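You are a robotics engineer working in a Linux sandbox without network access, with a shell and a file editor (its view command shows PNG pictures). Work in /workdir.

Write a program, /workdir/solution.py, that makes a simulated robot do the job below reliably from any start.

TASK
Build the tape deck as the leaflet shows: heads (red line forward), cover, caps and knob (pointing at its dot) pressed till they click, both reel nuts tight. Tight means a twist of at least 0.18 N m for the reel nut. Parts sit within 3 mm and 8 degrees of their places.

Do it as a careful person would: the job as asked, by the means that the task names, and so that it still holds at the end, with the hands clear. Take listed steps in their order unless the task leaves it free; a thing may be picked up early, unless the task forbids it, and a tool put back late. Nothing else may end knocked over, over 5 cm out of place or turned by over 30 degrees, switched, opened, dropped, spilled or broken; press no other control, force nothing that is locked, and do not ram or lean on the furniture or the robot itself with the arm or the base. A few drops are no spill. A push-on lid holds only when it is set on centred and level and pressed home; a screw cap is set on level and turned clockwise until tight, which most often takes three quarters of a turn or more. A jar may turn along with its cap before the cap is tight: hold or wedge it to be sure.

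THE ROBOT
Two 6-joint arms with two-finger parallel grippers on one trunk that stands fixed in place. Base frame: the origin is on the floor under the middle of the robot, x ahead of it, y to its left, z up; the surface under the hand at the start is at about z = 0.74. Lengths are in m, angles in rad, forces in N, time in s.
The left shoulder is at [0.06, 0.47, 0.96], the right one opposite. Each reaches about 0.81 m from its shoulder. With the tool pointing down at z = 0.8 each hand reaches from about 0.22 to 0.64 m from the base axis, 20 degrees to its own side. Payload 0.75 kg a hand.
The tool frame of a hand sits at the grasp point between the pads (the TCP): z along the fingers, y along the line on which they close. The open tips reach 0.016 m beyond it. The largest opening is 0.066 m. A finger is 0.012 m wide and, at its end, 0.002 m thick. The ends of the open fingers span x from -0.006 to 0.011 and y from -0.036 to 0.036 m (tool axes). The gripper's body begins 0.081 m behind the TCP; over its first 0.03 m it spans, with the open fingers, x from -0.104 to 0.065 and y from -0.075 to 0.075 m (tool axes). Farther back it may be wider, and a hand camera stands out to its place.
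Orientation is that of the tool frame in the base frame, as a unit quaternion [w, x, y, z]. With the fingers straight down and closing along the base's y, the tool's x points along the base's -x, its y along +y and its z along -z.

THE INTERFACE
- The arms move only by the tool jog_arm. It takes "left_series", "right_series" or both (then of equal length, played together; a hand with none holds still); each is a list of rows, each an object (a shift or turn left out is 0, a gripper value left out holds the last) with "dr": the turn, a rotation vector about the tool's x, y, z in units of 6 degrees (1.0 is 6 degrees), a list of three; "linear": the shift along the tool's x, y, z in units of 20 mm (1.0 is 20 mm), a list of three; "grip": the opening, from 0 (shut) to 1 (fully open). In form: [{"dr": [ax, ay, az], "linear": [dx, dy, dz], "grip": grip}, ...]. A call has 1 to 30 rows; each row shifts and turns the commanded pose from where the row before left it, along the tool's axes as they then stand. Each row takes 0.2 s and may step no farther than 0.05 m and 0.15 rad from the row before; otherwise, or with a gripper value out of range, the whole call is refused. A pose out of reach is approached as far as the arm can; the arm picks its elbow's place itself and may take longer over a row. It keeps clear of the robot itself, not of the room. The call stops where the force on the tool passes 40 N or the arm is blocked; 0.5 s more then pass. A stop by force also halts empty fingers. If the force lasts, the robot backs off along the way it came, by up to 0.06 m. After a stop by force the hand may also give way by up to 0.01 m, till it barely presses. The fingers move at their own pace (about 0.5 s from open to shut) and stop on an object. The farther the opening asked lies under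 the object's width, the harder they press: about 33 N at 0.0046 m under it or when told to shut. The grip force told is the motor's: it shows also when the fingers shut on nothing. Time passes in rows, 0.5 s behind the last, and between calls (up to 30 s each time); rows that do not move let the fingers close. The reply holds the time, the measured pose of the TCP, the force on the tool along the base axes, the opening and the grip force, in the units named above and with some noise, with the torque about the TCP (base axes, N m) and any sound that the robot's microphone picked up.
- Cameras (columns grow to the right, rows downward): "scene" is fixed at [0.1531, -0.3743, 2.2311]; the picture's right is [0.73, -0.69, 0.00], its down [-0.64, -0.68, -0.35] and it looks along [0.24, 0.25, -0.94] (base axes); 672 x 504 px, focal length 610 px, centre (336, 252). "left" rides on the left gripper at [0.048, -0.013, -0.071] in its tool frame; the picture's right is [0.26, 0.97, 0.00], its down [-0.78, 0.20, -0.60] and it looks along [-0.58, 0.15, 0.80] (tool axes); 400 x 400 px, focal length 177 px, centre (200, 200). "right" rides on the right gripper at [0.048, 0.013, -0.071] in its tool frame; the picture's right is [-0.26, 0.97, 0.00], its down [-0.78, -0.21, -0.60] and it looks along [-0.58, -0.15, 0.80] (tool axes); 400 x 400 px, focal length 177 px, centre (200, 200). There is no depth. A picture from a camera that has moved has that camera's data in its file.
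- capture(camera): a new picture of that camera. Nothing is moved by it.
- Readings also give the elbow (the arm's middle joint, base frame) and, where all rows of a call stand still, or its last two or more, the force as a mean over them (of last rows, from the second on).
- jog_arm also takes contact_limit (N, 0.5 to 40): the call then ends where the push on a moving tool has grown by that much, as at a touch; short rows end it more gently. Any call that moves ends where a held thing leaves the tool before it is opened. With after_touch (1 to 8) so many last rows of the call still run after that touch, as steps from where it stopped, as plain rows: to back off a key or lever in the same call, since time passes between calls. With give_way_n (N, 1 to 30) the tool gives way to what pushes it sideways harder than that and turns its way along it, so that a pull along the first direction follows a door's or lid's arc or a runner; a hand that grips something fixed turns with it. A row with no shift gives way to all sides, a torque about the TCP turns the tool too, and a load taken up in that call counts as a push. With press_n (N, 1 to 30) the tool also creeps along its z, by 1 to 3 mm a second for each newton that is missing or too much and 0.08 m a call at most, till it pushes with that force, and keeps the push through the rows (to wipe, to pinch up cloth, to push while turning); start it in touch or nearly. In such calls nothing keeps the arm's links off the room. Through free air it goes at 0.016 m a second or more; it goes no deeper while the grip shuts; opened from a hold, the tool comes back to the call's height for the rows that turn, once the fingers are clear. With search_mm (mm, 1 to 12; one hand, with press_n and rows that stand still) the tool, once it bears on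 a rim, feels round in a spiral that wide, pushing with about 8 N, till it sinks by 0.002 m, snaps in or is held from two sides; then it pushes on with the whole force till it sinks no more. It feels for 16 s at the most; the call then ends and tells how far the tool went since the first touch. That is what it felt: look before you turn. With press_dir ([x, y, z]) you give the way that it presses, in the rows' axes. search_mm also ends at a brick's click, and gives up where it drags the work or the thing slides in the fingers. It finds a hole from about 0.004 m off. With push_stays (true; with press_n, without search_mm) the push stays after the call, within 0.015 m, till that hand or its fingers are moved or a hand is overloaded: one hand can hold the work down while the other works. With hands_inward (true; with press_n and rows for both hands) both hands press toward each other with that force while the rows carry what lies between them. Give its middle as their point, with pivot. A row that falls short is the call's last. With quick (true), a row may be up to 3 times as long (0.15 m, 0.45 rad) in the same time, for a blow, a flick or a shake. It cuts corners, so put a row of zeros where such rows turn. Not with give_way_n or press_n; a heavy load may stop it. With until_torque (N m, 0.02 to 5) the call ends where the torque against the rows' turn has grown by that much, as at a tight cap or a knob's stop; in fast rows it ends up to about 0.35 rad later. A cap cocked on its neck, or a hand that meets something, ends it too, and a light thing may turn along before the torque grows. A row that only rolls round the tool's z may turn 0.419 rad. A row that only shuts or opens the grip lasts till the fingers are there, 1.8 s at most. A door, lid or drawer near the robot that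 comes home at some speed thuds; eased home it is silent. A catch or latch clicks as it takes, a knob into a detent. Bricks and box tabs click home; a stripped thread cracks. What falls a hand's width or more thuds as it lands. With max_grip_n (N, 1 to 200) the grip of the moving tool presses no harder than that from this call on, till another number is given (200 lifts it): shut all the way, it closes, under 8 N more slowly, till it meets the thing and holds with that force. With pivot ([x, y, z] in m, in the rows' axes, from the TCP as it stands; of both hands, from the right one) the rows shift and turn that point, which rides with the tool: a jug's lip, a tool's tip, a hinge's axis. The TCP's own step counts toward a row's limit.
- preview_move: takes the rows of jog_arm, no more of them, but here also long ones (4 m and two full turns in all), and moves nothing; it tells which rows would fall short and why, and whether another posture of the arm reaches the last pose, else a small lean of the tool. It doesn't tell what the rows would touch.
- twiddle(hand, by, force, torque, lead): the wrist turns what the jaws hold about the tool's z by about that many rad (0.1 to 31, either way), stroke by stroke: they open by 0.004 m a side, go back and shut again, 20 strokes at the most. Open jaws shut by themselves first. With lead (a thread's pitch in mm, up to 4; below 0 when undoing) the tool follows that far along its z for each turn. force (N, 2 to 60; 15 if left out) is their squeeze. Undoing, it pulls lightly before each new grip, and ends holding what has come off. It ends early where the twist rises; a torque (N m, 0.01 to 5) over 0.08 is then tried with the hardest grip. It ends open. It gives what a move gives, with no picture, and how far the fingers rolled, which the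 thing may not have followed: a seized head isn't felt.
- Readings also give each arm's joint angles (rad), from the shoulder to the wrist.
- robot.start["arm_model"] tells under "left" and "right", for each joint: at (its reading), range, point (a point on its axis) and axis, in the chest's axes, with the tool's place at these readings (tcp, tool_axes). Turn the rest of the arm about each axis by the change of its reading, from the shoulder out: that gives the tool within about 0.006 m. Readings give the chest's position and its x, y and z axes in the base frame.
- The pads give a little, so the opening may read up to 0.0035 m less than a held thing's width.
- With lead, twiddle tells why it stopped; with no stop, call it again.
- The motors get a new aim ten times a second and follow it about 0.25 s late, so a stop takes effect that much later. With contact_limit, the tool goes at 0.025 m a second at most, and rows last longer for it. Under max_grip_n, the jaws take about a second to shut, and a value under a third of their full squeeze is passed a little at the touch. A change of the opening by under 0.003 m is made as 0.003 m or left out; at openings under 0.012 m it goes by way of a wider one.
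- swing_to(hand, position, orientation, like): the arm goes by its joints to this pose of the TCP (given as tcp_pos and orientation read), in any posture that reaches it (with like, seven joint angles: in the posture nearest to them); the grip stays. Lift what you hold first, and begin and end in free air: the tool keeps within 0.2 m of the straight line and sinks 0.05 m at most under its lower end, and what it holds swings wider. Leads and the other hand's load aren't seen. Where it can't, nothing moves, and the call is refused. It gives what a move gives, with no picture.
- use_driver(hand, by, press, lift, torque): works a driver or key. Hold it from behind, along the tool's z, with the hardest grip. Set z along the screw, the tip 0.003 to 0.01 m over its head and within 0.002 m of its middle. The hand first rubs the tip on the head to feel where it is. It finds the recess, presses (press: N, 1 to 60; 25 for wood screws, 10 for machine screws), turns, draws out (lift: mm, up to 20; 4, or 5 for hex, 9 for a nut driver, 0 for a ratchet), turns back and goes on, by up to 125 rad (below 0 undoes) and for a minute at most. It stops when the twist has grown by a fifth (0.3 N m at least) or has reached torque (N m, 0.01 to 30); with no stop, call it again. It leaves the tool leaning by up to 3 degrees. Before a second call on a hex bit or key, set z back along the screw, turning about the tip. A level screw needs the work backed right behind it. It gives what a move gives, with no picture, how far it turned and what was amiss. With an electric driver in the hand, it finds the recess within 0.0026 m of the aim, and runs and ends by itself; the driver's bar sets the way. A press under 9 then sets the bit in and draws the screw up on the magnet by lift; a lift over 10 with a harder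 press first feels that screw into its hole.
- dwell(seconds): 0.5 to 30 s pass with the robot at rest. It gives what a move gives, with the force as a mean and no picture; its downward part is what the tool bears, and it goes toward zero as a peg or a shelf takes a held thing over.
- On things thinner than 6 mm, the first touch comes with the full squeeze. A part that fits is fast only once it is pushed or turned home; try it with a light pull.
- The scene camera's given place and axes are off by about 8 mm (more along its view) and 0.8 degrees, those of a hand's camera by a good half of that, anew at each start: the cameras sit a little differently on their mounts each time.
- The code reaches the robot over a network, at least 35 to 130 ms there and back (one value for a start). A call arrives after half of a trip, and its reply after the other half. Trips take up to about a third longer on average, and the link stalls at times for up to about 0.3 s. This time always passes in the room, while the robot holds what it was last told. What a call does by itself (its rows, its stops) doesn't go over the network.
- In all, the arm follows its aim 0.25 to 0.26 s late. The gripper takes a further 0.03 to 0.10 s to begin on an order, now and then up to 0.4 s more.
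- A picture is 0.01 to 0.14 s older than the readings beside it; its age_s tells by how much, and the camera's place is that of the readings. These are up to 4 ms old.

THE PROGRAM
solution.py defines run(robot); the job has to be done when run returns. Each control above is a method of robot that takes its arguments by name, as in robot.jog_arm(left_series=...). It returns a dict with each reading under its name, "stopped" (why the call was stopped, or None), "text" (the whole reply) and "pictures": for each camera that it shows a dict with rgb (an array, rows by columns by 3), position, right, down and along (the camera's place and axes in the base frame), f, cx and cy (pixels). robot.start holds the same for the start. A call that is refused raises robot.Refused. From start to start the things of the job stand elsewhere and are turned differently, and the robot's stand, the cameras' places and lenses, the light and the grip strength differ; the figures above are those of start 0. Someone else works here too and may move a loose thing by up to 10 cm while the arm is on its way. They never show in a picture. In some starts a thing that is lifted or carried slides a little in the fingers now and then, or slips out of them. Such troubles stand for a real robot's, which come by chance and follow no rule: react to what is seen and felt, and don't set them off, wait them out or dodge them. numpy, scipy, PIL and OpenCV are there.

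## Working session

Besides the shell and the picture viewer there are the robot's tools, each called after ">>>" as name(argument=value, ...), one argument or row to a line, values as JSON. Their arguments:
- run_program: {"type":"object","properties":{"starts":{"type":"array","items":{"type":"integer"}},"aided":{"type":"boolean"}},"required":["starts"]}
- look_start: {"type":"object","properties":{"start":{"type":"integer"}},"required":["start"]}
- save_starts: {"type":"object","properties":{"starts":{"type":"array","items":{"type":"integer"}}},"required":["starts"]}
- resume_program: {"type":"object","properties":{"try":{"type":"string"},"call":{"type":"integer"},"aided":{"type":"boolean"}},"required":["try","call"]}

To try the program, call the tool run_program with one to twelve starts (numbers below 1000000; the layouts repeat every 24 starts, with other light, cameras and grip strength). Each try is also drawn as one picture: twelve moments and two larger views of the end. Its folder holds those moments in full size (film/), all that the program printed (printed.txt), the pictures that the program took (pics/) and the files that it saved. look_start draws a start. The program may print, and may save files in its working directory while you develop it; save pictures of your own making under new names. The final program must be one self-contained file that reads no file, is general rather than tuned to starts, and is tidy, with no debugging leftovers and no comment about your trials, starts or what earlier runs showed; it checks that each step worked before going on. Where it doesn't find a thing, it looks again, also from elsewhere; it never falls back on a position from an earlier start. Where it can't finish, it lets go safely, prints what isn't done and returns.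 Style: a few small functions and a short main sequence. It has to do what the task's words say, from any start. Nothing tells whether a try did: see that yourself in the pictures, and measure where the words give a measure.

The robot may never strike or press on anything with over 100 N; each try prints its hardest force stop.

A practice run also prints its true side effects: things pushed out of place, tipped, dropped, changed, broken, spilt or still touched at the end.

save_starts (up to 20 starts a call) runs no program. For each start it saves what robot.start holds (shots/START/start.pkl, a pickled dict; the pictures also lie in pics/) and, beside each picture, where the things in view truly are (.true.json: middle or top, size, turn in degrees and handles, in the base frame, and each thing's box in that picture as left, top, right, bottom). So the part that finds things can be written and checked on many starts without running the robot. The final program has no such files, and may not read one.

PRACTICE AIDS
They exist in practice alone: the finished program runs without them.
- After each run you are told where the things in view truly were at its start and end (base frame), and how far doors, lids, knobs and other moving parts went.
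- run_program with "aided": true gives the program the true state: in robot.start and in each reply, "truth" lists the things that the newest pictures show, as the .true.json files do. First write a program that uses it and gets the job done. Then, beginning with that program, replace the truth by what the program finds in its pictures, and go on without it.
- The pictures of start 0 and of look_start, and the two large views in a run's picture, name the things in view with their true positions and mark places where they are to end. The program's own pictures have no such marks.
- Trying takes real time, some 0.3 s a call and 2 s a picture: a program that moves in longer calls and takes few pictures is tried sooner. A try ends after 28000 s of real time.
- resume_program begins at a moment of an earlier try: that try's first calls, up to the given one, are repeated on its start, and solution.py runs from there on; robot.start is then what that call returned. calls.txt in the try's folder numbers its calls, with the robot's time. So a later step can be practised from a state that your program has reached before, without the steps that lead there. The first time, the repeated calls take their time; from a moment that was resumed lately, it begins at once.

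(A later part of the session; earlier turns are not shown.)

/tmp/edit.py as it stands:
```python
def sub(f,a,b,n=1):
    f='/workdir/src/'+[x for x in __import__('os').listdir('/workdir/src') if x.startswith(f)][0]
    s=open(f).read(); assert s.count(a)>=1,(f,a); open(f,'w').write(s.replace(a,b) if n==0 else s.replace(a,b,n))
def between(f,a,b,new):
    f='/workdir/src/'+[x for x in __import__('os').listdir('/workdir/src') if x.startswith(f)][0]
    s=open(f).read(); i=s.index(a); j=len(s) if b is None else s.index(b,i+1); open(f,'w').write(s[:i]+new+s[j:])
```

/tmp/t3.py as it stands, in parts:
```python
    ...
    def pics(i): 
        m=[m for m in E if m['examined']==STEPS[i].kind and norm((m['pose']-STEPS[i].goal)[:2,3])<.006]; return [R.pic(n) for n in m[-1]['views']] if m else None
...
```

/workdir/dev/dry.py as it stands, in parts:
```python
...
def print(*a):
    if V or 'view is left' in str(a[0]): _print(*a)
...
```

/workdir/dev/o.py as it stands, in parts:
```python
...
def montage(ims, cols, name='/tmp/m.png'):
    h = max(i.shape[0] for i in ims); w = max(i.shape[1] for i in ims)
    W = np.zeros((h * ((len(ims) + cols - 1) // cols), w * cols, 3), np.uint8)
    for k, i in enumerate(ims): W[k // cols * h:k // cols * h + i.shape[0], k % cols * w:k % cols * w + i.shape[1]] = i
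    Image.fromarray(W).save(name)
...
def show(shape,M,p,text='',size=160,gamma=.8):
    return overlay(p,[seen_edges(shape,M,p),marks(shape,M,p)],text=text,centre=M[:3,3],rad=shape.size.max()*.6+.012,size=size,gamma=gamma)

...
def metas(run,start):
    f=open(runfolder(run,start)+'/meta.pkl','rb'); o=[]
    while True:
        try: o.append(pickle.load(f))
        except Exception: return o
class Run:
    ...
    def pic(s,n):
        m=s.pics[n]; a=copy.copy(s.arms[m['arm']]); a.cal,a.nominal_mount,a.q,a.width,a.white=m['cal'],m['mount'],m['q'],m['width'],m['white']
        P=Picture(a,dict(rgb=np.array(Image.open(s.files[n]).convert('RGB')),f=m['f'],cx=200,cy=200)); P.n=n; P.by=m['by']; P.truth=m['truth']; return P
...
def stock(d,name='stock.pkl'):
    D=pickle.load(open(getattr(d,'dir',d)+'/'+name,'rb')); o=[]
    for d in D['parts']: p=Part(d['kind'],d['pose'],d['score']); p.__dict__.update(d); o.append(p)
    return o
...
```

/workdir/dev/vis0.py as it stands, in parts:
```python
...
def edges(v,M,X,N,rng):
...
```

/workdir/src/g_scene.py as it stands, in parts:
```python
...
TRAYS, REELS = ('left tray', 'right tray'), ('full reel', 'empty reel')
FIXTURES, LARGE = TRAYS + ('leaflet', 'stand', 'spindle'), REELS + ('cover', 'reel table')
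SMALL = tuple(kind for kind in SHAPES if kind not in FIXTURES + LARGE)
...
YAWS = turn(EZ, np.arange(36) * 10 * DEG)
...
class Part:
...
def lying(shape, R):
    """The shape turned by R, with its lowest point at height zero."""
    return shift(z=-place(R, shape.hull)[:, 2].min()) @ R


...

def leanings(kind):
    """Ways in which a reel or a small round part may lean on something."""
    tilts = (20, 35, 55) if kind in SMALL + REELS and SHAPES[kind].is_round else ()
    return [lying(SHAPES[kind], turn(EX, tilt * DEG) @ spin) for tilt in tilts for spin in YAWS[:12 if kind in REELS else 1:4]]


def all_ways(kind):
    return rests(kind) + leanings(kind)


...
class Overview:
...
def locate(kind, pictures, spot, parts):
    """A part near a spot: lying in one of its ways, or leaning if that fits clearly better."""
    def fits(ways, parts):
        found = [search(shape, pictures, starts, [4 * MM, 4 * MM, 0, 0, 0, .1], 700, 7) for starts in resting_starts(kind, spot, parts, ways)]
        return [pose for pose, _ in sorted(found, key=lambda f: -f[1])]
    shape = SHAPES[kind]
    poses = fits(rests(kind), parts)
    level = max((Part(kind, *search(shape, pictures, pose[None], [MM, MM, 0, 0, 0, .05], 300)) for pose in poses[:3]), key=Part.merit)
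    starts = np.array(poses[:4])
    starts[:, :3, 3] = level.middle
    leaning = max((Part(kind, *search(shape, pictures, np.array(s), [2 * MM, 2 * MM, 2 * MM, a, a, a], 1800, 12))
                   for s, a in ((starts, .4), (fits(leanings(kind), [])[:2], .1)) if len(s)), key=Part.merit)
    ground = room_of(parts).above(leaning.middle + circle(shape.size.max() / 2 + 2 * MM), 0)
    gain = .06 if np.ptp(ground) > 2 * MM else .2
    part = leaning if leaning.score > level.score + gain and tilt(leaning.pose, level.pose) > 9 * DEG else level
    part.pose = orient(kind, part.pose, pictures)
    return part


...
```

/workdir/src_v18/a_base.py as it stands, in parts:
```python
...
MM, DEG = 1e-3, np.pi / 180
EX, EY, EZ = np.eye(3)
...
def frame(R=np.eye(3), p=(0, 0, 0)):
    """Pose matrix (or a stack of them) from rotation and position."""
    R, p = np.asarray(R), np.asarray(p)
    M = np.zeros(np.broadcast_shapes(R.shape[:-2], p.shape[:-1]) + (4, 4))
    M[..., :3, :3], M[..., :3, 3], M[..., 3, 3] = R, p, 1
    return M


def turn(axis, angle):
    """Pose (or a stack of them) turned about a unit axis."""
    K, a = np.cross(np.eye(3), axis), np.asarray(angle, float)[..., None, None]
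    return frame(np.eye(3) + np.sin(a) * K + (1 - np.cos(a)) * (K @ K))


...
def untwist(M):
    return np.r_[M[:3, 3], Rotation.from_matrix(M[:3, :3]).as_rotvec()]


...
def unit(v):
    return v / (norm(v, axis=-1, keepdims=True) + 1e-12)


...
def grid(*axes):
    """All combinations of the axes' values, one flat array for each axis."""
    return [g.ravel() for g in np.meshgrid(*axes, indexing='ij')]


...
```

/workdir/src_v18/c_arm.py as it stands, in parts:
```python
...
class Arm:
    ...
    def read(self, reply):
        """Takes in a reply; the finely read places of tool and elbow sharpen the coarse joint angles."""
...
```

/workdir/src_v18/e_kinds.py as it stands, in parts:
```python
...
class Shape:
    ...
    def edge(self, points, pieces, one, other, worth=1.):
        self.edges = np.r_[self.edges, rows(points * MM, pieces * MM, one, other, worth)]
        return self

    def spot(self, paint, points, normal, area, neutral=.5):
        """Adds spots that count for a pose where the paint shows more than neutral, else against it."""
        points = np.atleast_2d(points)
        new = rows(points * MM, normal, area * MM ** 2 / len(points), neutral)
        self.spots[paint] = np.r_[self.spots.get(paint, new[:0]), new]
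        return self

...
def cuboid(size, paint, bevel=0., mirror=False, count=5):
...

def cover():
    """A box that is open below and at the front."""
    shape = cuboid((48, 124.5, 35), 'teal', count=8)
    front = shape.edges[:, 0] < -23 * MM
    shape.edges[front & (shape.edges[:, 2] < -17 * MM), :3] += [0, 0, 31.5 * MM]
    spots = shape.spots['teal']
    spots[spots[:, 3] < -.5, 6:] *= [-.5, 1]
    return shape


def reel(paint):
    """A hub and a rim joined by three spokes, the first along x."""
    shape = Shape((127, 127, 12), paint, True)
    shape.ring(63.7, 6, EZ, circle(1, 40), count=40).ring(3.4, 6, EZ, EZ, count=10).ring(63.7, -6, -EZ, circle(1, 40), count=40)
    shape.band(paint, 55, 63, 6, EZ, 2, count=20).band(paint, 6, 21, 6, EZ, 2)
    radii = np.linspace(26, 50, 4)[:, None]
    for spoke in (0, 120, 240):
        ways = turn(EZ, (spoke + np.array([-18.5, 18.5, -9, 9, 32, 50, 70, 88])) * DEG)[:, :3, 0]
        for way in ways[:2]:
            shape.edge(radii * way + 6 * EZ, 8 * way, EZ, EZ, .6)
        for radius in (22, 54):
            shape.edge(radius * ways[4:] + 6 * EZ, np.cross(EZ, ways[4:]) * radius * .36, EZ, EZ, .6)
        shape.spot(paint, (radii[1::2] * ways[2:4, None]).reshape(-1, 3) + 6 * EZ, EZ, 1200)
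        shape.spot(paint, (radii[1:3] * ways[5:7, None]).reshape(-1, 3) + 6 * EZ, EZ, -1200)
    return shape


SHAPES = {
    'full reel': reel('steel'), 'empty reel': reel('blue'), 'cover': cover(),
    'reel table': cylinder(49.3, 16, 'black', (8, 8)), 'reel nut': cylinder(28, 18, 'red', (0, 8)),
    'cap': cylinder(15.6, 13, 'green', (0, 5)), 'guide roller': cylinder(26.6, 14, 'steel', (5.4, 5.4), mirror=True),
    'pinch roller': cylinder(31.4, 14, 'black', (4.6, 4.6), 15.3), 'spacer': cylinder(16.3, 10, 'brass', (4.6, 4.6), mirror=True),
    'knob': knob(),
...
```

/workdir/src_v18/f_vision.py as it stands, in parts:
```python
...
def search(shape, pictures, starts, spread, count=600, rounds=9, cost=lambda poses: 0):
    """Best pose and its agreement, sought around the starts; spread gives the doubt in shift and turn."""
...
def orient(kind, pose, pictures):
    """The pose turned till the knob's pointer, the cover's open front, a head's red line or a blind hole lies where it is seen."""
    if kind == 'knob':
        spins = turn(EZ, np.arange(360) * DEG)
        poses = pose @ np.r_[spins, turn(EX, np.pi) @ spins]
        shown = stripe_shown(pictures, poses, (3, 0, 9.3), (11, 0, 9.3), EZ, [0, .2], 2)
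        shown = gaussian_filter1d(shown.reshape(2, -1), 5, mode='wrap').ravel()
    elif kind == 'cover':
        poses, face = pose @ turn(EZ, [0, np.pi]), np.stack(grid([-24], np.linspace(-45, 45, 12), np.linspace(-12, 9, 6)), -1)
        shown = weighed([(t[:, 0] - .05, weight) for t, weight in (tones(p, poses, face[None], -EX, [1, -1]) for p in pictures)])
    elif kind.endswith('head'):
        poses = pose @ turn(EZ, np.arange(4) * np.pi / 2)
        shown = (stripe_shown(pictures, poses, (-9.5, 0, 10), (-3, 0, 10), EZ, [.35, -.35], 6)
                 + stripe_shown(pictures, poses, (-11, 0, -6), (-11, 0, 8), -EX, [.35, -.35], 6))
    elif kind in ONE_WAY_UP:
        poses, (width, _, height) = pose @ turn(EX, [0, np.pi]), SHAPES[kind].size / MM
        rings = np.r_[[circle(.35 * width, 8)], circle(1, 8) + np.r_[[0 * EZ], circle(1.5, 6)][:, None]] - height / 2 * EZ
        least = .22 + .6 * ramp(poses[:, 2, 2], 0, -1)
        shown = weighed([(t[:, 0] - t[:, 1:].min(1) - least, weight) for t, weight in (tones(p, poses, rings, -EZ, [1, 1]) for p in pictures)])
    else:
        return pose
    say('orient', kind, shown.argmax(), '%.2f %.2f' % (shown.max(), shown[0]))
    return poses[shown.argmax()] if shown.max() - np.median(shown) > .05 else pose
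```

View /tmp/m.png

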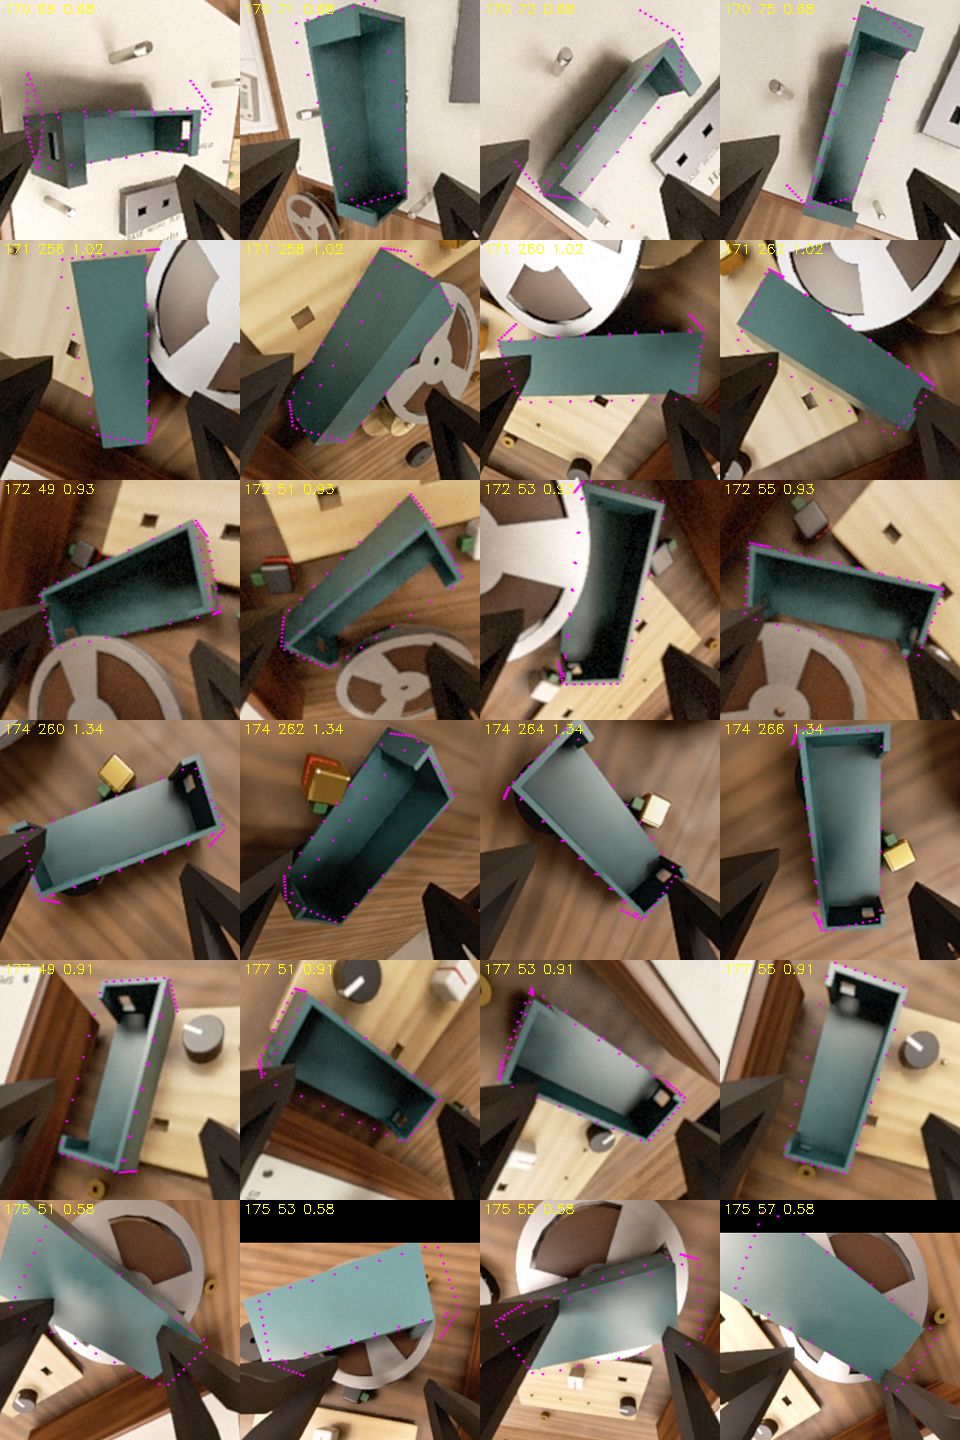

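```bash
cd /workdir; cat > dev/hub.py <<'E'
import glob,re,sys
for d in sorted(glob.glob('/workdir/runs/0[3-9][0-9]_start*')):
    if int(d.split('/')[-1][:3])<int(sys.argv[1]): continue
    try: L=open(d+'/dev.txt').read().split('\n')
    except: continue
    for i,l in enumerate(L):
        if 'gripped' in l and 'of 42.0' in l:
            h=[x for x in L[:i] if ' hover ' in x][-1]
            if 'full' not in h: continue
            m=[x for x in L[:i] if ' move ' in x][-1]; ins=[x for x in L[:i] if ' inspected ' in x][-1]
            print(d.split('/')[-1].replace('_start',':'),re.sub(r'\s+',' ',m.split('tool')[1].split('way')[0]+l.split('gripped')[1].replace('miss in tool','')+' up'+ins.split(' up ')[1]+' | '+L[i+1][11:50]))
E
python3 dev/hub.py 30 | cut -c1-190
```

```text
038:110  z [ 0.03 -0.17 -0.98] x [ 0.19 -0.97 0.17] 40.0 of 42.0 [ 0.62 -1.99 -1.35 6.15 5.96 2.9 ] up[0. 0. 1.] score 1.25 | gauge 0.97 was 0.54 shift [ 1.17 0.03 
043:136  z [ 0.21 -0.67 -0.71] x [ 0.21 -0.67 0.71] 40.3 of 42.0 [ 0.38 -0.39 -1.56 0.92 1.04 -3.26] up[0. 0. 1.] score 1.09 | gauge 0.75 was 0.38 shift [ 1.5 0.03 
043:136  z [-0.5 -0.5 -0.71] x [-0.5 -0.5 0.71] 40.3 of 42.0 [ 0.67 -0.57 -0.76 6.95 10.06 -6.95] up[0. 0. 1.] score 1.16 | gauge 0.74 was 0.38 shift [1.27 0.03 0.
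051:182  z [-0.08 0.04 -1. ] x [-0.89 0.44 0.09] 0.0 of 42.0 [ 1.8 -0.52 -2.88 -5.08 10.79 0.03] up[0. 0. 1.] score 1.30 | PRINT Trouble with the record head: the
052:171  z [-0.29 -0.2 -0.94] x [-0.96 0.04 0.28] 0.0 of 42.0 [ 0.22 -3.8 -2.08 13.32 -9.78 7.79] up[0.06 0.29 0.95] score 1.10 | PRINT Trouble with the full reel: the f
052:172  z [ 0.04 -0.57 -0.82] x [ 0.06 -0.82 0.57] 40.3 of 42.0 [-1.65 0.26 -1.31 -7.35 -7.27 -9.1 ] up[0. 0. 1.] score 1.32 | gauge 0.89 was 0.80 shift [-0.01 0.07 
052:172  z [ 0.24 0.52 -0.82] x [0.35 0.74 0.57] 20.0 of 42.0 [-0.26 0.93 -1.7 -1.35 5.54 -0.69] up[0. 0. 1.] score 1.18 | PRINT Trouble with the full reel: the f
052:172  z [ 0.12 -0.56 -0.82] x [ 0.18 -0.8 0.57] 18.7 of 42.0 [ 0.52 -0.86 -1.39 1.37 -0.22 -6.87] up[0. 0. 1.] score 1.00 | PRINT Trouble with the full reel: the f
052:172  z [ 0.3 0.49 -0.82] x [0.43 0.7 0.57] 19.0 of 42.0 [ 0.47 0.78 -1.06 0.64 0.67 -0.52] up[0. 0. 1.] score 1.09 | PRINT Trouble with the full reel: the f
052:172  z [ 0.3 0.4 -0.87] x [0.52 0.69 0.5 ] 0.0 of 42.0 [ 1.68 1.96 -2.54 1.63 0.51 -9.98] up[0. 0. 1.] score 1.25 | PRINT Trouble with the full reel: the f
052:172  z [ 0.33 0.47 -0.82] x [0.48 0.67 0.57] 20.3 of 42.0 [ 1.34 0.86 -0.21 4.42 4.69 -6.15] up[0. 0. 1.] score 1.26 | PRINT Trouble with the full reel: the f
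052:172  z [ 0.49 0.51 -0.71] x [0.49 0.51 0.71] 18.5 of 42.0 [ 1.01 1.63 -0.33 -0.22 -0.69 -3.83] up[0. 0. 1.] score 1.24 | PRINT Trouble with the full reel: the f
052:172  z [-0.56 0.14 -0.82] x [-0.8 0.2 0.57] 40.0 of 42.0 [ 1.44 0.37 -0.1 -0.39 3.14 -6.56] up[0. 0. 1.] score 1.25 | PRINT Trouble with the full reel: it ha
052:172  z [ 0.38 0.51 -0.77] x [0.46 0.61 0.64] 20.8 of 42.0 [-0.77 1.14 -1.41 -7.96 7.39 3.63] up[0. 0. 1.] score 1.21 | PRINT Trouble with the full reel: the f
052:172  z [-0.31 -0.48 -0.82] x [-0.45 -0.69 0.57] 0.0 of 42.0 [ 1.63 -0.13 -3.44 1.33 -0.47 0.45] up[0. 0. 1.] score 0.81 | PRINT Trouble with the full reel: the f
052:172  z [ 0.23 -0.53 -0.82] x [-0.33 0.75 -0.57] 40.3 of 42.0 [-1.01 0.91 -0.76 -1.28 -1.5 2.45] up[0. 0. 1.] score 1.18 | gauge 0.79 was 0.23 shift [-2.65 0.02 
052:172  z [ 0.44 0.47 -0.77] x [0.52 0.56 0.64] 19.0 of 42.0 [-0.1 1.85 -0.6 -1.49 4.73 0.95] up[0. 0. 1.] score 1.27 | PRINT Trouble with the full reel: the f
052:173  z [ 0.21 -0.53 -0.82] x [ 0.3 -0.76 0.57] 40.0 of 42.0 [ 2.87 -1.51 1.31 11.56 14.31 -1.17] up[0. 0. 1.] score 1.17 | gauge 0.62 was 0.16 shift [ 0.09 0.01 
```

```bash
cd /workdir; cat > dev/t_cov.py <<'E'
exec(open('/workdir/dev/o.py').read())
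import sys
from multiprocessing import Pool
def say(*a): pass
def cover2(k):
    shape = cuboid((48, 124.5, 35), 'teal', count=8)
    front = shape.edges[:, 0] < -23 * MM
    shape.edges[front & (shape.edges[:, 2] < -17 * MM), :3] += [0, 0, 31.5 * MM]
    spots = shape.spots['teal']
    spots[spots[:, 3] < -.5, 0], spots[spots[:, 5] < -.5, 2] = 20.5 * MM, 14 * MM
    spots[spots[:, 3] + spots[:, 5] < -.5, 6] *= k[0]
    notch = np.stack(grid([-20, -13], np.linspace(-45, 45, 5), [-14, -9]), -1)
    for side in (1, -1):
        shape.spot('teal', notch, side * unit(EZ - EX), -k[1])
    return shape
MODELS=[SHAPES['cover'],cover2((.5,3000)),cover2((0,3000)),cover2((.5,5000))]
WAYS=[turn(EY,a*DEG) for a in (0,180,90,-90)]   # upright, upside down, on its back, on its front
def one(a):
    run,s,i=a; R=Run(run,s); m=R.meta[i]; pics=[R.pic(n) for n in m['views']]; out='%d:%d %4d %.2f '%(run,s,m['n'],m['score'])
    for shape in MODELS:
        res=[]
        for W in WAYS:
            st=frame(p=m['pose'][:3,3])@YAWS@W
            tilt=.15*(run==52)
            pose,sc=search(shape,pics,st,[4*MM,4*MM,4*MM*(run==52),tilt,tilt,.1],1400,9); res.append((sc,pose))
        k=int(np.argmax([r[0] for r in res]))
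        out+='| '+' '.join('%.2f'%r[0] for r in res)+' '+'UDBF'[k]
        if run!=52: out+=' %.1f%s'%(norm(res[0][1][:3,3]-m['pose'][:3,3])*1e3,'!' if res[0][1][:3,0]@m['pose'][:3,0]<0 else ' ')
    return out
jobs=[]
for s in (170,171,172,174,177):
    ms=[i for i,m in enumerate(metas(52,s)) if m.get('inspected')=='cover' and m['score']>.55][1:4]; jobs+=[(52,s,i) for i in ms]
for s in range(168,192):
    r=50 if s<180 else 51
    jobs+=[(r,s,i) for i,m in enumerate(metas(r,s)) if m.get('inspected')=='cover' and m['score']>.55][:2]
if __name__=='__main__':
  with Pool(2) as P:
    for l in P.imap(one,jobs): print(l,flush=True)
E
time python3 dev/t_cov.py
```

```text
52:170   33 1.33 | 1.33 0.95 0.64 0.67 U| 1.39 0.77 0.61 0.71 U| 1.23 0.75 0.65 0.71 U| 1.40 0.74 0.59 0.68 U
52:170   75 0.68 | 0.47 0.53 0.67 0.88 F| 0.47 0.50 0.99 0.67 B| 0.51 0.46 0.87 0.69 B| 0.55 0.48 1.06 0.63 B
52:170   83 0.99 | 0.92 0.86 1.23 1.04 B| 0.90 0.81 1.10 1.11 F| 0.92 0.71 1.07 1.11 F| 0.84 0.88 1.11 1.10 B
52:171  254 0.88 | 0.80 0.64 0.72 1.01 F| 0.83 0.58 0.76 0.98 F| 0.79 0.54 0.69 0.96 F| 0.88 0.68 0.65 0.90 F
52:171  262 1.02 | 1.01 0.89 0.87 1.15 F| 1.01 0.92 0.90 1.29 F| 0.99 0.82 0.82 1.28 F| 1.06 0.91 0.86 1.15 F
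52:172   47 1.06 | 1.06 1.03 0.82 0.87 U| 0.98 1.12 0.88 0.76 D| 0.91 1.07 0.83 0.71 D| 1.01 1.13 0.88 0.75 D
52:172   55 0.93 | 0.94 1.06 0.78 0.78 D| 0.87 1.06 0.84 0.77 D| 0.87 1.03 0.77 0.76 D| 0.88 1.05 0.84 0.71 D
52:172   79 0.78 | 1.00 1.01 0.92 0.83 D| 0.91 1.10 0.93 0.78 D| 0.95 1.04 0.82 0.76 D| 0.91 1.04 0.93 0.78 D
52:174  258 0.86 | 0.93 1.19 0.83 0.70 D| 0.89 1.20 0.82 0.61 D| 0.88 1.15 0.89 0.69 D| 0.87 1.24 0.90 0.68 D
52:174  266 1.34 | 1.26 1.16 1.06 1.04 U| 1.30 1.13 0.99 0.89 U| 1.31 1.06 1.05 0.95 U| 1.32 1.10 1.07 0.93 U
52:177   47 0.96 | 0.88 1.08 0.77 0.69 D| 0.90 1.05 0.86 0.58 D| 0.92 1.01 0.75 0.71 D| 0.90 1.08 0.81 0.72 D
52:177   55 0.91 | 1.00 1.12 0.77 0.74 D| 0.98 1.01 0.94 0.73 D| 1.01 1.01 0.75 0.75 D| 0.92 1.12 0.85 0.70 D
52:177   85 0.75 | 0.89 1.00 0.78 0.70 D| 0.85 1.14 0.84 0.70 D| 0.89 1.11 0.88 0.71 D| 0.84 1.19 0.84 0.70 D
50:168  406 1.33 | 1.33 0.98 0.41 0.55 U 0.0 | 1.34 0.80 0.47 0.53 U 0.1 | 1.33 0.75 0.41 0.51 U 0.1 | 1.34 0.76 0.44 0.51 U 0.0 
50:168  434 1.30 | 1.30 0.97 0.41 0.47 U 0.1 | 1.33 0.81 0.45 0.52 U 0.1 | 1.31 0.77 0.38 0.50 U 0.1 | 1.34 0.79 0.43 0.54 U 0.1 
50:169  284 1.34 | 1.34 1.01 0.46 0.67 U 0.0 | 1.35 0.80 0.51 0.68 U 0.2 | 1.33 0.73 0.45 0.67 U 0.2 | 1.35 0.76 0.46 0.68 U 0.2 
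50:169  310 1.26 | 1.26 0.90 0.33 0.57 U 0.1!| 1.24 0.72 0.36 0.60 U 0.1!| 1.23 0.66 0.32 0.59 U 0.0!| 1.23 0.67 0.32 0.61 U 0.3 
50:170  412 1.33 | 1.33 0.98 0.46 0.54 U 0.0 | 1.34 0.83 0.51 0.57 U 0.0 | 1.33 0.78 0.45 0.54 U 0.0 | 1.35 0.81 0.49 0.57 U 0.0 
50:171  261 1.43 | 1.43 1.03 0.43 0.59 U 0.0 | 1.43 0.84 0.48 0.61 U 0.0 | 1.41 0.78 0.42 0.59 U 0.0 | 1.42 0.80 0.43 0.61 U 0.1 
50:172  294 1.20 | 1.20 0.82 0.35 0.50 U 0.1 | 1.21 0.65 0.40 0.51 U 0.0 | 1.19 0.59 0.34 0.51 U 0.0 | 1.21 0.61 0.36 0.51 U 0.1 
50:173  274 1.34 | 1.34 0.96 0.41 0.62 U 0.1 | 1.34 0.78 0.45 0.64 U 0.0 | 1.32 0.72 0.40 0.63 U 0.0 | 1.33 0.73 0.41 0.64 U 0.0 
50:174  285 1.28 | 1.28 0.95 0.45 0.51 U 0.1 | 1.28 0.81 0.47 0.54 U 0.0 | 1.27 0.77 0.43 0.53 U 0.0 | 1.29 0.78 0.44 0.54 U 0.0 
50:174  325 1.22 | 0.99 0.72 0.45 0.73 U 2.9 | 0.97 0.50 0.47 0.78 U 2.8 | 0.95 0.43 0.42 0.76 U 2.8 | 0.95 0.46 0.42 0.78 U 2.8 
50:175  234 1.31 | 1.31 0.97 0.42 0.47 U 0.0 | 1.31 0.80 0.45 0.51 U 0.0 | 1.30 0.75 0.40 0.49 U 0.1 | 1.31 0.76 0.42 0.50 U 0.1 
50:176  244 1.48 | 1.48 1.05 0.46 0.68 U 0.1 | 1.46 0.89 0.52 0.61 U 0.1 | 1.45 0.79 0.45 0.59 U 0.0 | 1.44 0.85 0.47 0.57 U 0.0 
50:177  283 1.26 | 1.26 0.91 0.35 0.50 U 0.0 | 1.26 0.74 0.41 0.53 U 0.1 | 1.25 0.67 0.36 0.51 U 0.1 | 1.26 0.70 0.36 0.53 U 0.1 
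50:178  462 1.29 | 1.29 0.92 0.37 0.56 U 0.2!| 1.29 0.74 0.43 0.58 U 0.3 | 1.27 0.67 0.37 0.56 U 0.4 | 1.28 0.70 0.39 0.57 U 0.3 
50:179  298 1.41 | 1.41 1.04 0.47 0.58 U 0.0 | 1.41 0.88 0.50 0.59 U 0.1 | 1.40 0.83 0.45 0.58 U 0.1 | 1.41 0.84 0.46 0.59 U 0.0 
50:179  329 1.17 | 1.17 0.91 0.32 0.56 U 0.1!| 1.19 0.74 0.34 0.59 U 0.2 | 1.17 0.71 0.32 0.58 U 0.2 | 1.19 0.70 0.30 0.60 U 0.1 
51:180  218 1.15 | 1.15 0.98 0.41 0.58 U 0.1 | 1.15 0.80 0.49 0.60 U 0.1 | 1.13 0.72 0.43 0.58 U 0.1 | 1.15 0.75 0.45 0.59 U 0.1 
51:181  207 1.42 | 1.42 1.03 0.38 0.49 U 0.1 | 1.44 0.82 0.41 0.52 U 0.1 | 1.42 0.78 0.35 0.49 U 0.1 | 1.45 0.78 0.37 0.52 U 0.1 
51:182  372 1.32 | 1.32 0.94 0.41 0.57 U 0.2 | 1.32 0.75 0.46 0.56 U 0.2 | 1.30 0.69 0.39 0.55 U 0.1 | 1.32 0.71 0.42 0.54 U 0.2 
51:183  383 1.39 | 1.39 1.10 0.42 0.69 U 0.0 | 1.39 0.94 0.44 0.72 U 0.0 | 1.38 0.88 0.40 0.70 U 0.1 | 1.39 0.90 0.40 0.72 U 0.0 
51:184  279 1.19 | 1.19 0.87 0.51 0.63 U 0.1 | 1.20 0.70 0.56 0.65 U 0.0 | 1.19 0.65 0.52 0.64 U 0.1 | 1.22 0.66 0.53 0.66 U 0.1 
51:184  308 1.12 | 1.12 0.83 0.35 0.55 U 0.1 | 1.13 0.63 0.39 0.57 U 0.0 | 1.11 0.58 0.33 0.56 U 0.1 | 1.13 0.59 0.35 0.56 U 0.3 
51:185  273 1.23 | 1.23 0.95 0.31 0.44 U 0.1 | 1.24 0.82 0.32 0.46 U 0.1 | 1.22 0.78 0.32 0.44 U 0.1 | 1.24 0.80 0.29 0.46 U 0.1 
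51:186  270 1.47 | 1.47 1.19 0.41 0.57 U 0.1 | 1.46 1.01 0.47 0.55 U 0.1 | 1.45 0.93 0.41 0.53 U 0.1 | 1.46 0.96 0.42 0.53 U 0.1 
51:187  315 1.42 | 1.43 1.09 0.41 0.63 U 0.9 | 1.41 0.93 0.47 0.60 U 0.9 | 1.40 0.84 0.41 0.59 U 0.9 | 1.39 0.89 0.42 0.58 U 1.0 
51:187  348 1.03 | 1.03 0.67 0.27 0.47 U 0.1!| 1.04 0.53 0.28 0.50 U 0.0!| 1.03 0.50 0.26 0.49 U 0.1!| 1.04 0.51 0.25 0.51 U 0.0!
51:188  293 1.33 | 1.33 1.00 0.40 0.55 U 0.1 | 1.29 0.80 0.44 0.51 U 0.0 | 1.28 0.72 0.37 0.49 U 0.0 | 1.26 0.75 0.40 0.47 U 0.0 
51:189  274 1.36 | 1.36 0.95 0.40 0.55 U 0.0 | 1.36 0.83 0.45 0.48 U 0.0 | 1.34 0.75 0.39 0.47 U 0.0 | 1.34 0.79 0.42 0.46 U 0.1 
51:190  281 1.24 | 1.24 0.91 0.42 0.47 U 0.1 | 1.27 0.77 0.48 0.50 U 0.1 | 1.24 0.72 0.42 0.47 U 0.1 | 1.28 0.76 0.46 0.51 U 0.1 
51:190  324 1.02 | 1.02 0.82 0.34 0.58 U 0.1 | 0.99 0.62 0.38 0.54 U 0.0 | 0.98 0.55 0.33 0.53 U 0.0 | 0.96 0.58 0.33 0.54 U 0.0 
51:191  285 1.34 | 1.34 1.00 0.44 0.65 U 0.0 | 1.35 0.86 0.51 0.63 U 0.0 | 1.33 0.78 0.44 0.62 U 0.0 | 1.35 0.81 0.47 0.62 U 0.1 
real	1m25.429s
user	2m43.957s
sys	0m4.811s
```

```bash
cd /workdir; cat > dev/t_cov2.py <<'E'
exec(open('/workdir/dev/t_cov.py').read().split('jobs=[]')[0])
def inner(w):
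    shape=cover2((.5,3000))
    inside=cuboid((44.5,117.5,31.5),'teal',count=8).edges; P=inside[:,:3]/MM-[1.75,0,1.75]; one,other=inside[:,6:9],inside[:,9:12]
    opens=np.minimum(one,0)*[1,0,1]+np.minimum(other,0)*[1,0,1]; count=-opens.sum(1)
    rim=(count==1)&(P[:,2]<13.9); corner=count==0
    shape.edge(P[rim],inside[rim,3:6]/MM,opens[rim],opens[rim],w[0])
    n=unit(-(one+other)*[1,0,1])
    shape.edge(P[corner],inside[corner,3:6]/MM,n[corner],n[corner],w[1])
    return shape
MODELS=[cover2((.5,3000)),inner((.5,0)),inner((1,0)),inner((1,.5))]
jobs=[]
for s in (170,171,172,174,177):
    ms=[i for i,m in enumerate(metas(52,s)) if m.get('inspected')=='cover' and m['score']>.55][1:7]; jobs+=[(52,s,i) for i in ms]
for s in range(168,174):
    jobs+=[(50,s,i) for i,m in enumerate(metas(50,s)) if m.get('inspected')=='cover' and m['score']>.55][:1]
with Pool(2) as P:
    for l in P.imap(one,jobs): print(l,flush=True)
E
time python3 dev/t_cov2.py
```

```text
52:170   33 1.33 | 1.36 0.79 0.71 0.69 U| 1.40 0.79 0.61 0.70 U| 1.34 0.83 0.67 0.79 U| 1.38 0.76 0.60 0.74 U
52:170   75 0.68 | 0.48 0.54 0.74 0.82 F| 0.48 0.48 1.05 0.65 B| 0.51 0.54 0.88 0.71 B| 0.45 0.44 1.10 0.69 B
52:170   83 0.99 | 0.92 0.85 1.14 1.10 B| 0.89 0.83 1.22 1.11 B| 0.92 0.92 1.34 1.10 B| 0.84 0.97 1.34 1.11 B
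52:170  107 1.09 | 0.73 0.66 1.07 0.90 B| 0.67 0.70 1.02 0.90 B| 0.72 0.67 1.13 0.91 B| 0.74 0.81 0.95 1.05 F
52:170  117 1.13 | 0.59 0.56 0.95 0.83 B| 0.71 0.50 1.14 0.78 B| 0.75 0.45 1.04 1.06 F| 0.58 0.48 0.92 0.83 B
52:170  141 0.98 | 0.55 0.59 0.79 0.85 F| 0.53 0.51 0.93 0.75 B| 0.62 0.54 0.91 0.93 F| 0.59 0.47 0.95 0.75 B
52:171  254 0.88 | 0.86 0.61 0.68 0.93 F| 0.78 0.61 0.76 0.91 F| 0.82 0.47 0.68 0.99 F| 0.87 0.53 0.72 0.99 F
52:171  262 1.02 | 0.99 0.87 0.89 1.28 F| 0.98 0.88 0.92 1.27 F| 0.99 0.80 0.95 1.29 F| 0.97 0.81 0.92 1.13 F
52:172   47 1.06 | 1.03 1.09 0.80 0.70 D| 0.93 1.29 0.90 0.83 D| 0.97 1.27 0.94 0.84 D| 1.04 1.47 0.93 0.83 D
52:172   55 0.93 | 0.91 1.05 0.82 0.74 D| 0.87 1.27 0.89 0.73 D| 0.92 1.46 0.93 0.75 D| 0.91 1.46 0.90 0.79 D
52:172   79 0.78 | 0.94 1.06 0.90 0.76 D| 0.92 1.20 0.98 0.79 D| 0.89 1.44 0.98 0.87 D| 0.91 1.43 0.94 0.77 D
52:172  106 0.66 | 0.57 0.57 0.72 0.66 B| 0.49 0.75 0.78 0.68 B| 0.54 0.69 0.72 0.69 B| 0.55 1.00 0.68 0.69 D
52:172  119 1.03 | 0.88 1.01 0.92 0.94 D| 0.94 1.22 0.93 0.94 D| 0.98 1.40 0.97 0.84 D| 1.03 1.47 1.12 0.97 D
52:172  144 1.10 | 1.14 1.19 0.95 0.68 D| 1.09 1.35 1.11 0.88 D| 1.13 1.56 1.14 0.95 D| 1.11 1.58 1.28 0.91 D
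52:174  258 0.86 | 0.92 1.13 0.93 0.67 D| 0.93 1.22 0.97 0.59 D| 0.87 1.49 0.92 0.67 D| 0.94 1.59 0.88 0.68 D
52:174  266 1.34 | 1.17 1.10 1.12 1.00 U| 1.23 1.17 1.03 0.86 U| 1.31 1.27 1.12 0.92 U| 1.26 1.47 1.16 0.86 D
52:177   47 0.96 | 0.85 1.07 0.83 0.71 D| 0.92 1.20 0.95 0.75 D| 0.92 1.34 1.02 0.77 D| 0.87 1.32 0.87 0.74 D
52:177   55 0.91 | 0.97 1.10 0.89 0.68 D| 0.94 1.28 0.95 0.77 D| 0.98 1.47 1.12 0.81 D| 0.99 1.51 0.98 0.84 D
52:177   85 0.75 | 0.89 1.08 0.82 0.67 D| 0.89 1.30 0.95 0.71 D| 0.88 1.42 1.04 0.67 D| 0.83 1.52 1.00 0.67 D
52:177  108 0.70 | 0.85 1.14 0.76 0.69 D| 0.89 1.30 0.82 0.69 D| 0.90 1.39 0.97 0.79 D| 0.88 1.52 0.90 0.70 D
52:177  188 0.56 | 0.76 1.15 0.80 0.63 D| 0.91 1.30 0.75 0.61 D| 0.72 1.30 0.82 0.56 D| 0.91 1.46 0.87 0.59 D
52:177  216 0.65 | 0.92 1.06 0.74 0.71 D| 0.83 1.25 0.74 0.71 D| 0.82 1.50 0.83 0.69 D| 0.97 1.55 0.79 0.64 D
50:168  406 1.33 | 1.34 0.80 0.47 0.53 U 0.1 | 1.34 0.77 0.47 0.50 U 0.0 | 1.35 0.75 0.47 0.48 U 0.0 | 1.34 0.70 0.42 0.47 U 0.0 
50:169  284 1.34 | 1.35 0.80 0.51 0.68 U 0.2 | 1.36 0.81 0.54 0.67 U 0.0 | 1.37 0.85 0.57 0.67 U 0.2 | 1.37 0.80 0.53 0.66 U 0.1 
50:170  412 1.33 | 1.34 0.83 0.49 0.57 U 0.0 | 1.35 0.82 0.54 0.55 U 0.0 | 1.35 0.80 0.56 0.53 U 0.0 | 1.35 0.76 0.54 0.53 U 0.0 
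50:171  261 1.43 | 1.43 0.84 0.47 0.61 U 0.1 | 1.44 0.82 0.49 0.64 U 0.0 | 1.45 0.80 0.50 0.69 U 0.1 | 1.43 0.75 0.46 0.67 U 0.0 
50:172  294 1.20 | 1.21 0.65 0.40 0.51 U 0.1 | 1.22 0.65 0.42 0.50 U 0.1 | 1.23 0.68 0.45 0.50 U 0.0 | 1.24 0.65 0.40 0.49 U 0.1 
50:173  274 1.34 | 1.34 0.78 0.45 0.65 U 0.0 | 1.33 0.74 0.47 0.65 U 0.1 | 1.33 0.70 0.50 0.67 U 0.1 | 1.32 0.66 0.45 0.65 U 0.0 
real	1m56.358s
user	3m45.057s
sys	0m5.324s
```

```bash
cd /workdir; cat > /tmp/e4.py <<'E'
exec(open('/workdir/dev/edit.py').read())
between('e_', 'def cover():', 'def reel(paint):', '''def cover():
    """A box that is open below and at the front: one sees into its hollow, and past it where it lacks an edge."""
    shape, hollow = cuboid((48, 124.5, 35), 'teal', count=8), cuboid((44.5, 117.5, 31.5), 'teal', count=8).edges
    shape.edges[(shape.edges[:, 0] < -23 * MM) & (shape.edges[:, 2] < -17 * MM), :3] += [0, 0, 31.5 * MM]
    points, faces = hollow[:, :3] / MM - [1.75, 0, 1.75], (hollow[:, 6:9] + hollow[:, 9:12]) * [1, 0, 1]
    openings = np.minimum(faces, 0)
    rims, corners = (openings.sum(1) == -1) & (points[:, 2] < 13), openings.sum(1) == 0
    for i, normals, worth in ((rims, openings, 1), (corners, unit(-faces), .5)):
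        shape.edge(points[i], hollow[i, 3:6] / MM, normals[i], normals[i], worth)
    spots, gap = shape.spots['teal'], np.stack(grid([-20, -13], np.linspace(-45, 45, 5), [-14, -9]), -1)
    spots[spots[:, 3] < -.5, 0], spots[spots[:, 5] < -.5, 2] = 20.5 * MM, 14 * MM
    spots[spots[:, 3] + spots[:, 5] < -.5, 6] /= 2
    return shape.spot('teal', gap, unit(EZ - EX), -3000).spot('teal', gap, unit(EX - EZ), -3000)


''')
sub('f_', "    elif kind == 'cover':\n", "    elif kind == 'cover' and pose[2, 2] > .9:\n")
between('g_', 'def leanings(kind):', 'def all_ways', '''def leanings(kind):
    """Ways in which a reel or a small round part may lean on something, or the cover may have tipped over."""
    if kind == 'cover':
        return [lying(SHAPES[kind], R) for R in np.r_[turn(EX, [np.pi / 2, -np.pi / 2]), turn(EY, np.arange(30, 360, 30) * DEG)]]
    tilts = (20, 35, 55) if kind in SMALL + REELS and SHAPES[kind].is_round else ()
    return [lying(SHAPES[kind], turn(EX, tilt * DEG) @ spin) for tilt in tilts for spin in YAWS[:12 if kind in REELS else 1:4]]


''')
sub('g_', '''    leaning = max((Part(kind, *search(shape, pictures, np.array(s), [2 * MM, 2 * MM, 2 * MM, a, a, a], 1800, 12))
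                   for s, a in ((starts, .4), (fits(leanings(kind), [])[:2], .1)) if len(s)), key=Part.merit)
''', '''    tipped, doubt = fits(leanings(kind), parts if kind in LARGE else []), max(2 * MM, .06 * shape.scale)
    trials = [(starts, .4), (tipped[:2], .1)] + [([pose], .15) for pose in tipped[:5] if kind in LARGE]
    leaning = max((Part(kind, *search(shape, pictures, np.array(s), [doubt] * 3 + [angle] * 3, 1800, 12))
                   for s, angle in trials if len(s)), key=Part.merit)
''')
E
python3 /tmp/e4.py; cat dev/edit.py; cat > dev/t_cov3.py <<'E'
exec(open('/workdir/dev/o.py').read())
from multiprocessing import Pool
def say(*a): pass
def one(a):
    run,s,i=a; R=Run(run,s); m=R.meta[i]; pics=[R.pic(n) for n in m['views']]; kind=m['inspected']
    parts=[p for p in stock(R,'after3.pkl' if run==52 else 'stock.pkl') if p.kind!=kind]; t=time.time()
    p=locate(kind,pics,m['pose'][:3,3],parts)
    return '%d:%d %4d was %.2f now %.2f %s up %s  moved %.1f turned %.1f  %.1fs'%(run,s,m['n'],m['score'],p.score,(p.middle*1e3).round(),p.pose[2,:3].round(2),norm(p.middle-m['pose'][:3,3])*1e3,norm(untwist(inv(m['pose'])@p.pose)[3:])/DEG,time.time()-t),[show(p.shape,p.pose,q,'%d %d %.2f'%(s,m['n'],p.score),size=200,gamma=.6) for q in pics[:3]]
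jobs=[]
for s in (170,171,172,174,175,177):
    ms=[i for i,m in enumerate(metas(52,s)) if m.get('inspected')=='cover' and m['score']>.55][1:6]; jobs+=[(52,s,i) for i in ms]
n=len(jobs)
for s in range(168,192):
    r=50 if s<180 else 51
    jobs+=[(r,s,i) for i,m in enumerate(metas(r,s)) if m.get('inspected')=='cover' and m['score']>.55][:2]
ims=[]
with Pool(2) as P:
    for k,(l,im) in enumerate(P.imap(one,jobs)):
        print(l,flush=True)
        if k<n and k%2==0: ims+=im
montage(ims,6)
E
time python3 dev/t_cov3.py
```

```text
def sub(f,a,b,n=1):
    f='/workdir/src/'+[x for x in __import__('os').listdir('/workdir/src') if x.startswith(f)][0]
    s=open(f).read(); assert s.count(a)>=1,(f,a); open(f,'w').write(s.replace(a,b) if n==0 else s.replace(a,b,n))
def between(f,a,b,new):
    f='/workdir/src/'+[x for x in __import__('os').listdir('/workdir/src') if x.startswith(f)][0]
    s=open(f).read(); i=s.index(a); j=len(s) if b is None else s.index(b,i+1); open(f,'w').write(s[:i]+new+s[j:])
52:170   33 was 1.33 now 1.37 [-22. 464. -57.] up [0. 0. 1.]  moved 0.0 turned 0.1  9.9s
52:170   75 was 0.68 now 1.10 [ 2. 88. 23.] up [-1.    0.01 -0.  ]  moved 15.0 turned 175.5  10.1s
52:170   83 was 0.99 now 1.37 [ 2. 87. 23.] up [-1.    0.01 -0.01]  moved 5.6 turned 179.4  10.3s
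52:170  107 was 1.09 now 1.15 [ 2. 86. 23.] up [-1.   -0.01 -0.  ]  moved 12.9 turned 179.7  10.6s
52:170  117 was 1.13 now 1.35 [ 2. 85. 22.] up [-1.   -0.01 -0.  ]  moved 13.1 turned 179.9  11.1s
52:171  254 was 0.88 now 1.04 [-10. 262. -42.] up [0.97 0.11 0.24]  moved 3.3 turned 179.8  13.8s
52:171  262 was 1.02 now 1.32 [ -8. 262. -42.] up [0.98 0.1  0.18]  moved 2.0 turned 179.9  12.3s
52:172   47 was 1.06 now 1.47 [ 19. 254. -50.] up [ 0.15  0.09 -0.98]  moved 0.7 turned 178.4  9.5s
52:172   55 was 0.93 now 1.47 [ 19. 254. -49.] up [ 0.15  0.08 -0.99]  moved 0.5 turned 179.4  10.6s
52:172   79 was 0.78 now 1.48 [ 18. 245. -49.] up [ 0.13  0.1  -0.99]  moved 7.9 turned 174.1  10.8s
52:172  106 was 0.66 now 1.23 [ 43. 263. -56.] up [ 0.03  0.   -1.  ]  moved 15.5 turned 139.1  9.2s
52:172  119 was 1.03 now 1.47 [ 43. 263. -57.] up [ 0.05 -0.01 -1.  ]  moved 3.5 turned 170.6  9.5s
52:174  258 was 0.86 now 1.62 [119. 420. -44.] up [ 0.    0.2  -0.98]  moved 5.3 turned 172.1  8.4s
52:174  266 was 1.34 now 1.64 [119. 419. -44.] up [-0.    0.21 -0.98]  moved 10.3 turned 161.6  11.3s
52:175   57 was 0.58 now 0.57 [ 61. 283.  -9.] up [0. 0. 1.]  moved 1.2 turned 0.0  11.2s
52:175  142 was 0.65 now 0.66 [-66.  27.  18.] up [0. 0. 1.]  moved 0.2 turned 0.2  9.6s
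52:177   47 was 0.96 now 1.42 [-87. 218. -44.] up [ 0.01 -0.   -1.  ]  moved 3.7 turned 168.6  12.6s
52:177   55 was 0.91 now 1.53 [-86. 218. -44.] up [ 0.02 -0.01 -1.  ]  moved 1.3 turned 179.0  12.4s
52:177   85 was 0.75 now 1.52 [-87. 198. -46.] up [ 0.09 -0.02 -1.  ]  moved 0.9 turned 179.1  10.2s
52:177  108 was 0.70 now 1.52 [-177.  190.  -49.] up [ 0.    0.11 -0.99]  moved 8.4 turned 179.9  9.4s
52:177  188 was 0.56 now 1.48 [-182.  162.  -51.] up [ 0.01  0.11 -0.99]  moved 6.2 turned 173.6  8.9s
50:168  406 was 1.33 now 1.34 [ 67. 529. -57.] up [0. 0. 1.]  moved 0.0 turned 0.0  9.1s
50:168  434 was 1.30 now 1.34 [ 66. 529. -57.] up [0. 0. 1.]  moved 0.1 turned 0.0  9.1s
50:169  284 was 1.34 now 1.37 [-157.  512.  -57.] up [0. 0. 1.]  moved 0.1 turned 0.0  9.2s
50:169  310 was 1.26 now 1.26 [-186.  200.  -57.] up [0. 0. 1.]  moved 0.0 turned 0.0  9.0s
50:170  412 was 1.33 now 1.35 [-92. 500. -57.] up [0. 0. 1.]  moved 0.1 turned 0.1  9.6s
50:171  261 was 1.43 now 1.43 [-51. 461. -57.] up [0. 0. 1.]  moved 0.1 turned 0.1  9.6s
50:172  294 was 1.20 now 1.24 [ 58. 554. -57.] up [0. 0. 1.]  moved 0.1 turned 0.1  10.3s
50:173  274 was 1.34 now 1.32 [-46. 534. -57.] up [0. 0. 1.]  moved 0.1 turned 0.1  8.7s
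50:174  285 was 1.28 now 1.28 [ 22. 510. -57.] up [0. 0. 1.]  moved 0.1 turned 0.0  9.0s
50:174  325 was 1.22 now 1.40 [-63.  10.  23.] up [-0.26  0.    0.97]  moved 1.1 turned 179.9  9.5s
50:175  234 was 1.31 now 1.32 [-37. 528. -57.] up [0. 0. 1.]  moved 0.0 turned 0.1  9.3s
50:176  244 was 1.48 now 1.46 [-117.  459.  -57.] up [0. 0. 1.]  moved 0.1 turned 0.1  9.5s
50:177  283 was 1.26 now 1.25 [-89. 527. -57.] up [0. 0. 1.]  moved 0.1 turned 0.0  9.6s
50:178  462 was 1.29 now 1.28 [-73. 570. -57.] up [0. 0. 1.]  moved 0.5 turned 0.1  10.0s
50:179  298 was 1.41 now 1.41 [-23. 553. -57.] up [0. 0. 1.]  moved 0.1 turned 0.0  9.9s
50:179  329 was 1.17 now 1.16 [-185.  259.  -57.] up [0. 0. 1.]  moved 0.0 turned 0.1  9.7s
51:180  218 was 1.15 now 1.12 [-59. 595. -57.] up [0. 0. 1.]  moved 1.5 turned 0.2  9.2s
51:181  207 was 1.42 now 1.46 [ 20. 535. -57.] up [0. 0. 1.]  moved 0.0 turned 0.0  9.1s
51:182  372 was 1.32 now 1.33 [ -7. 573. -57.] up [0. 0. 1.]  moved 0.1 turned 0.1  10.6s
51:183  383 was 1.39 now 1.39 [-91. 480. -57.] up [0. 0. 1.]  moved 0.1 turned 0.0  8.7s
51:184  279 was 1.19 now 1.21 [-76. 541. -57.] up [0. 0. 1.]  moved 0.1 turned 0.1  9.9s
51:184  308 was 1.12 now 1.14 [-74. 539. -57.] up [0. 0. 1.]  moved 0.1 turned 0.1  9.5s
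51:185  273 was 1.23 now 1.24 [-76. 590. -57.] up [0. 0. 1.]  moved 0.0 turned 0.0  10.5s
51:186  270 was 1.47 now 1.46 [ 70. 505. -57.] up [0. 0. 1.]  moved 0.1 turned 0.0  9.7s
51:187  315 was 1.42 now 1.40 [-98. 449. -57.] up [0. 0. 1.]  moved 1.0 turned 0.1  10.8s
51:187  348 was 1.03 now 1.04 [-186.  139.  -57.] up [0. 0. 1.]  moved 0.2 turned 0.1  10.7s
51:188  293 was 1.33 now 1.30 [-102.  537.  -57.] up [0. 0. 1.]  moved 0.0 turned 0.0  10.8s
51:189  274 was 1.36 now 1.35 [-41. 499. -57.] up [0. 0. 1.]  moved 0.1 turned 0.1  11.1s
51:190  281 was 1.24 now 1.27 [  6. 550. -57.] up [0. 0. 1.]  moved 0.1 turned 0.0  10.2s
51:190  324 was 1.02 now 1.41 [-63.  13.  23.] up [-0.25 -0.01  0.97]  moved 6.5 turned 180.0  10.1s
51:191  285 was 1.34 now 1.34 [-135.  544.  -57.] up [0. 0. 1.]  moved 0.1 turned 0.1  5.4s
real	4m24.124s
user	8m31.006s
sys	0m10.919s
```

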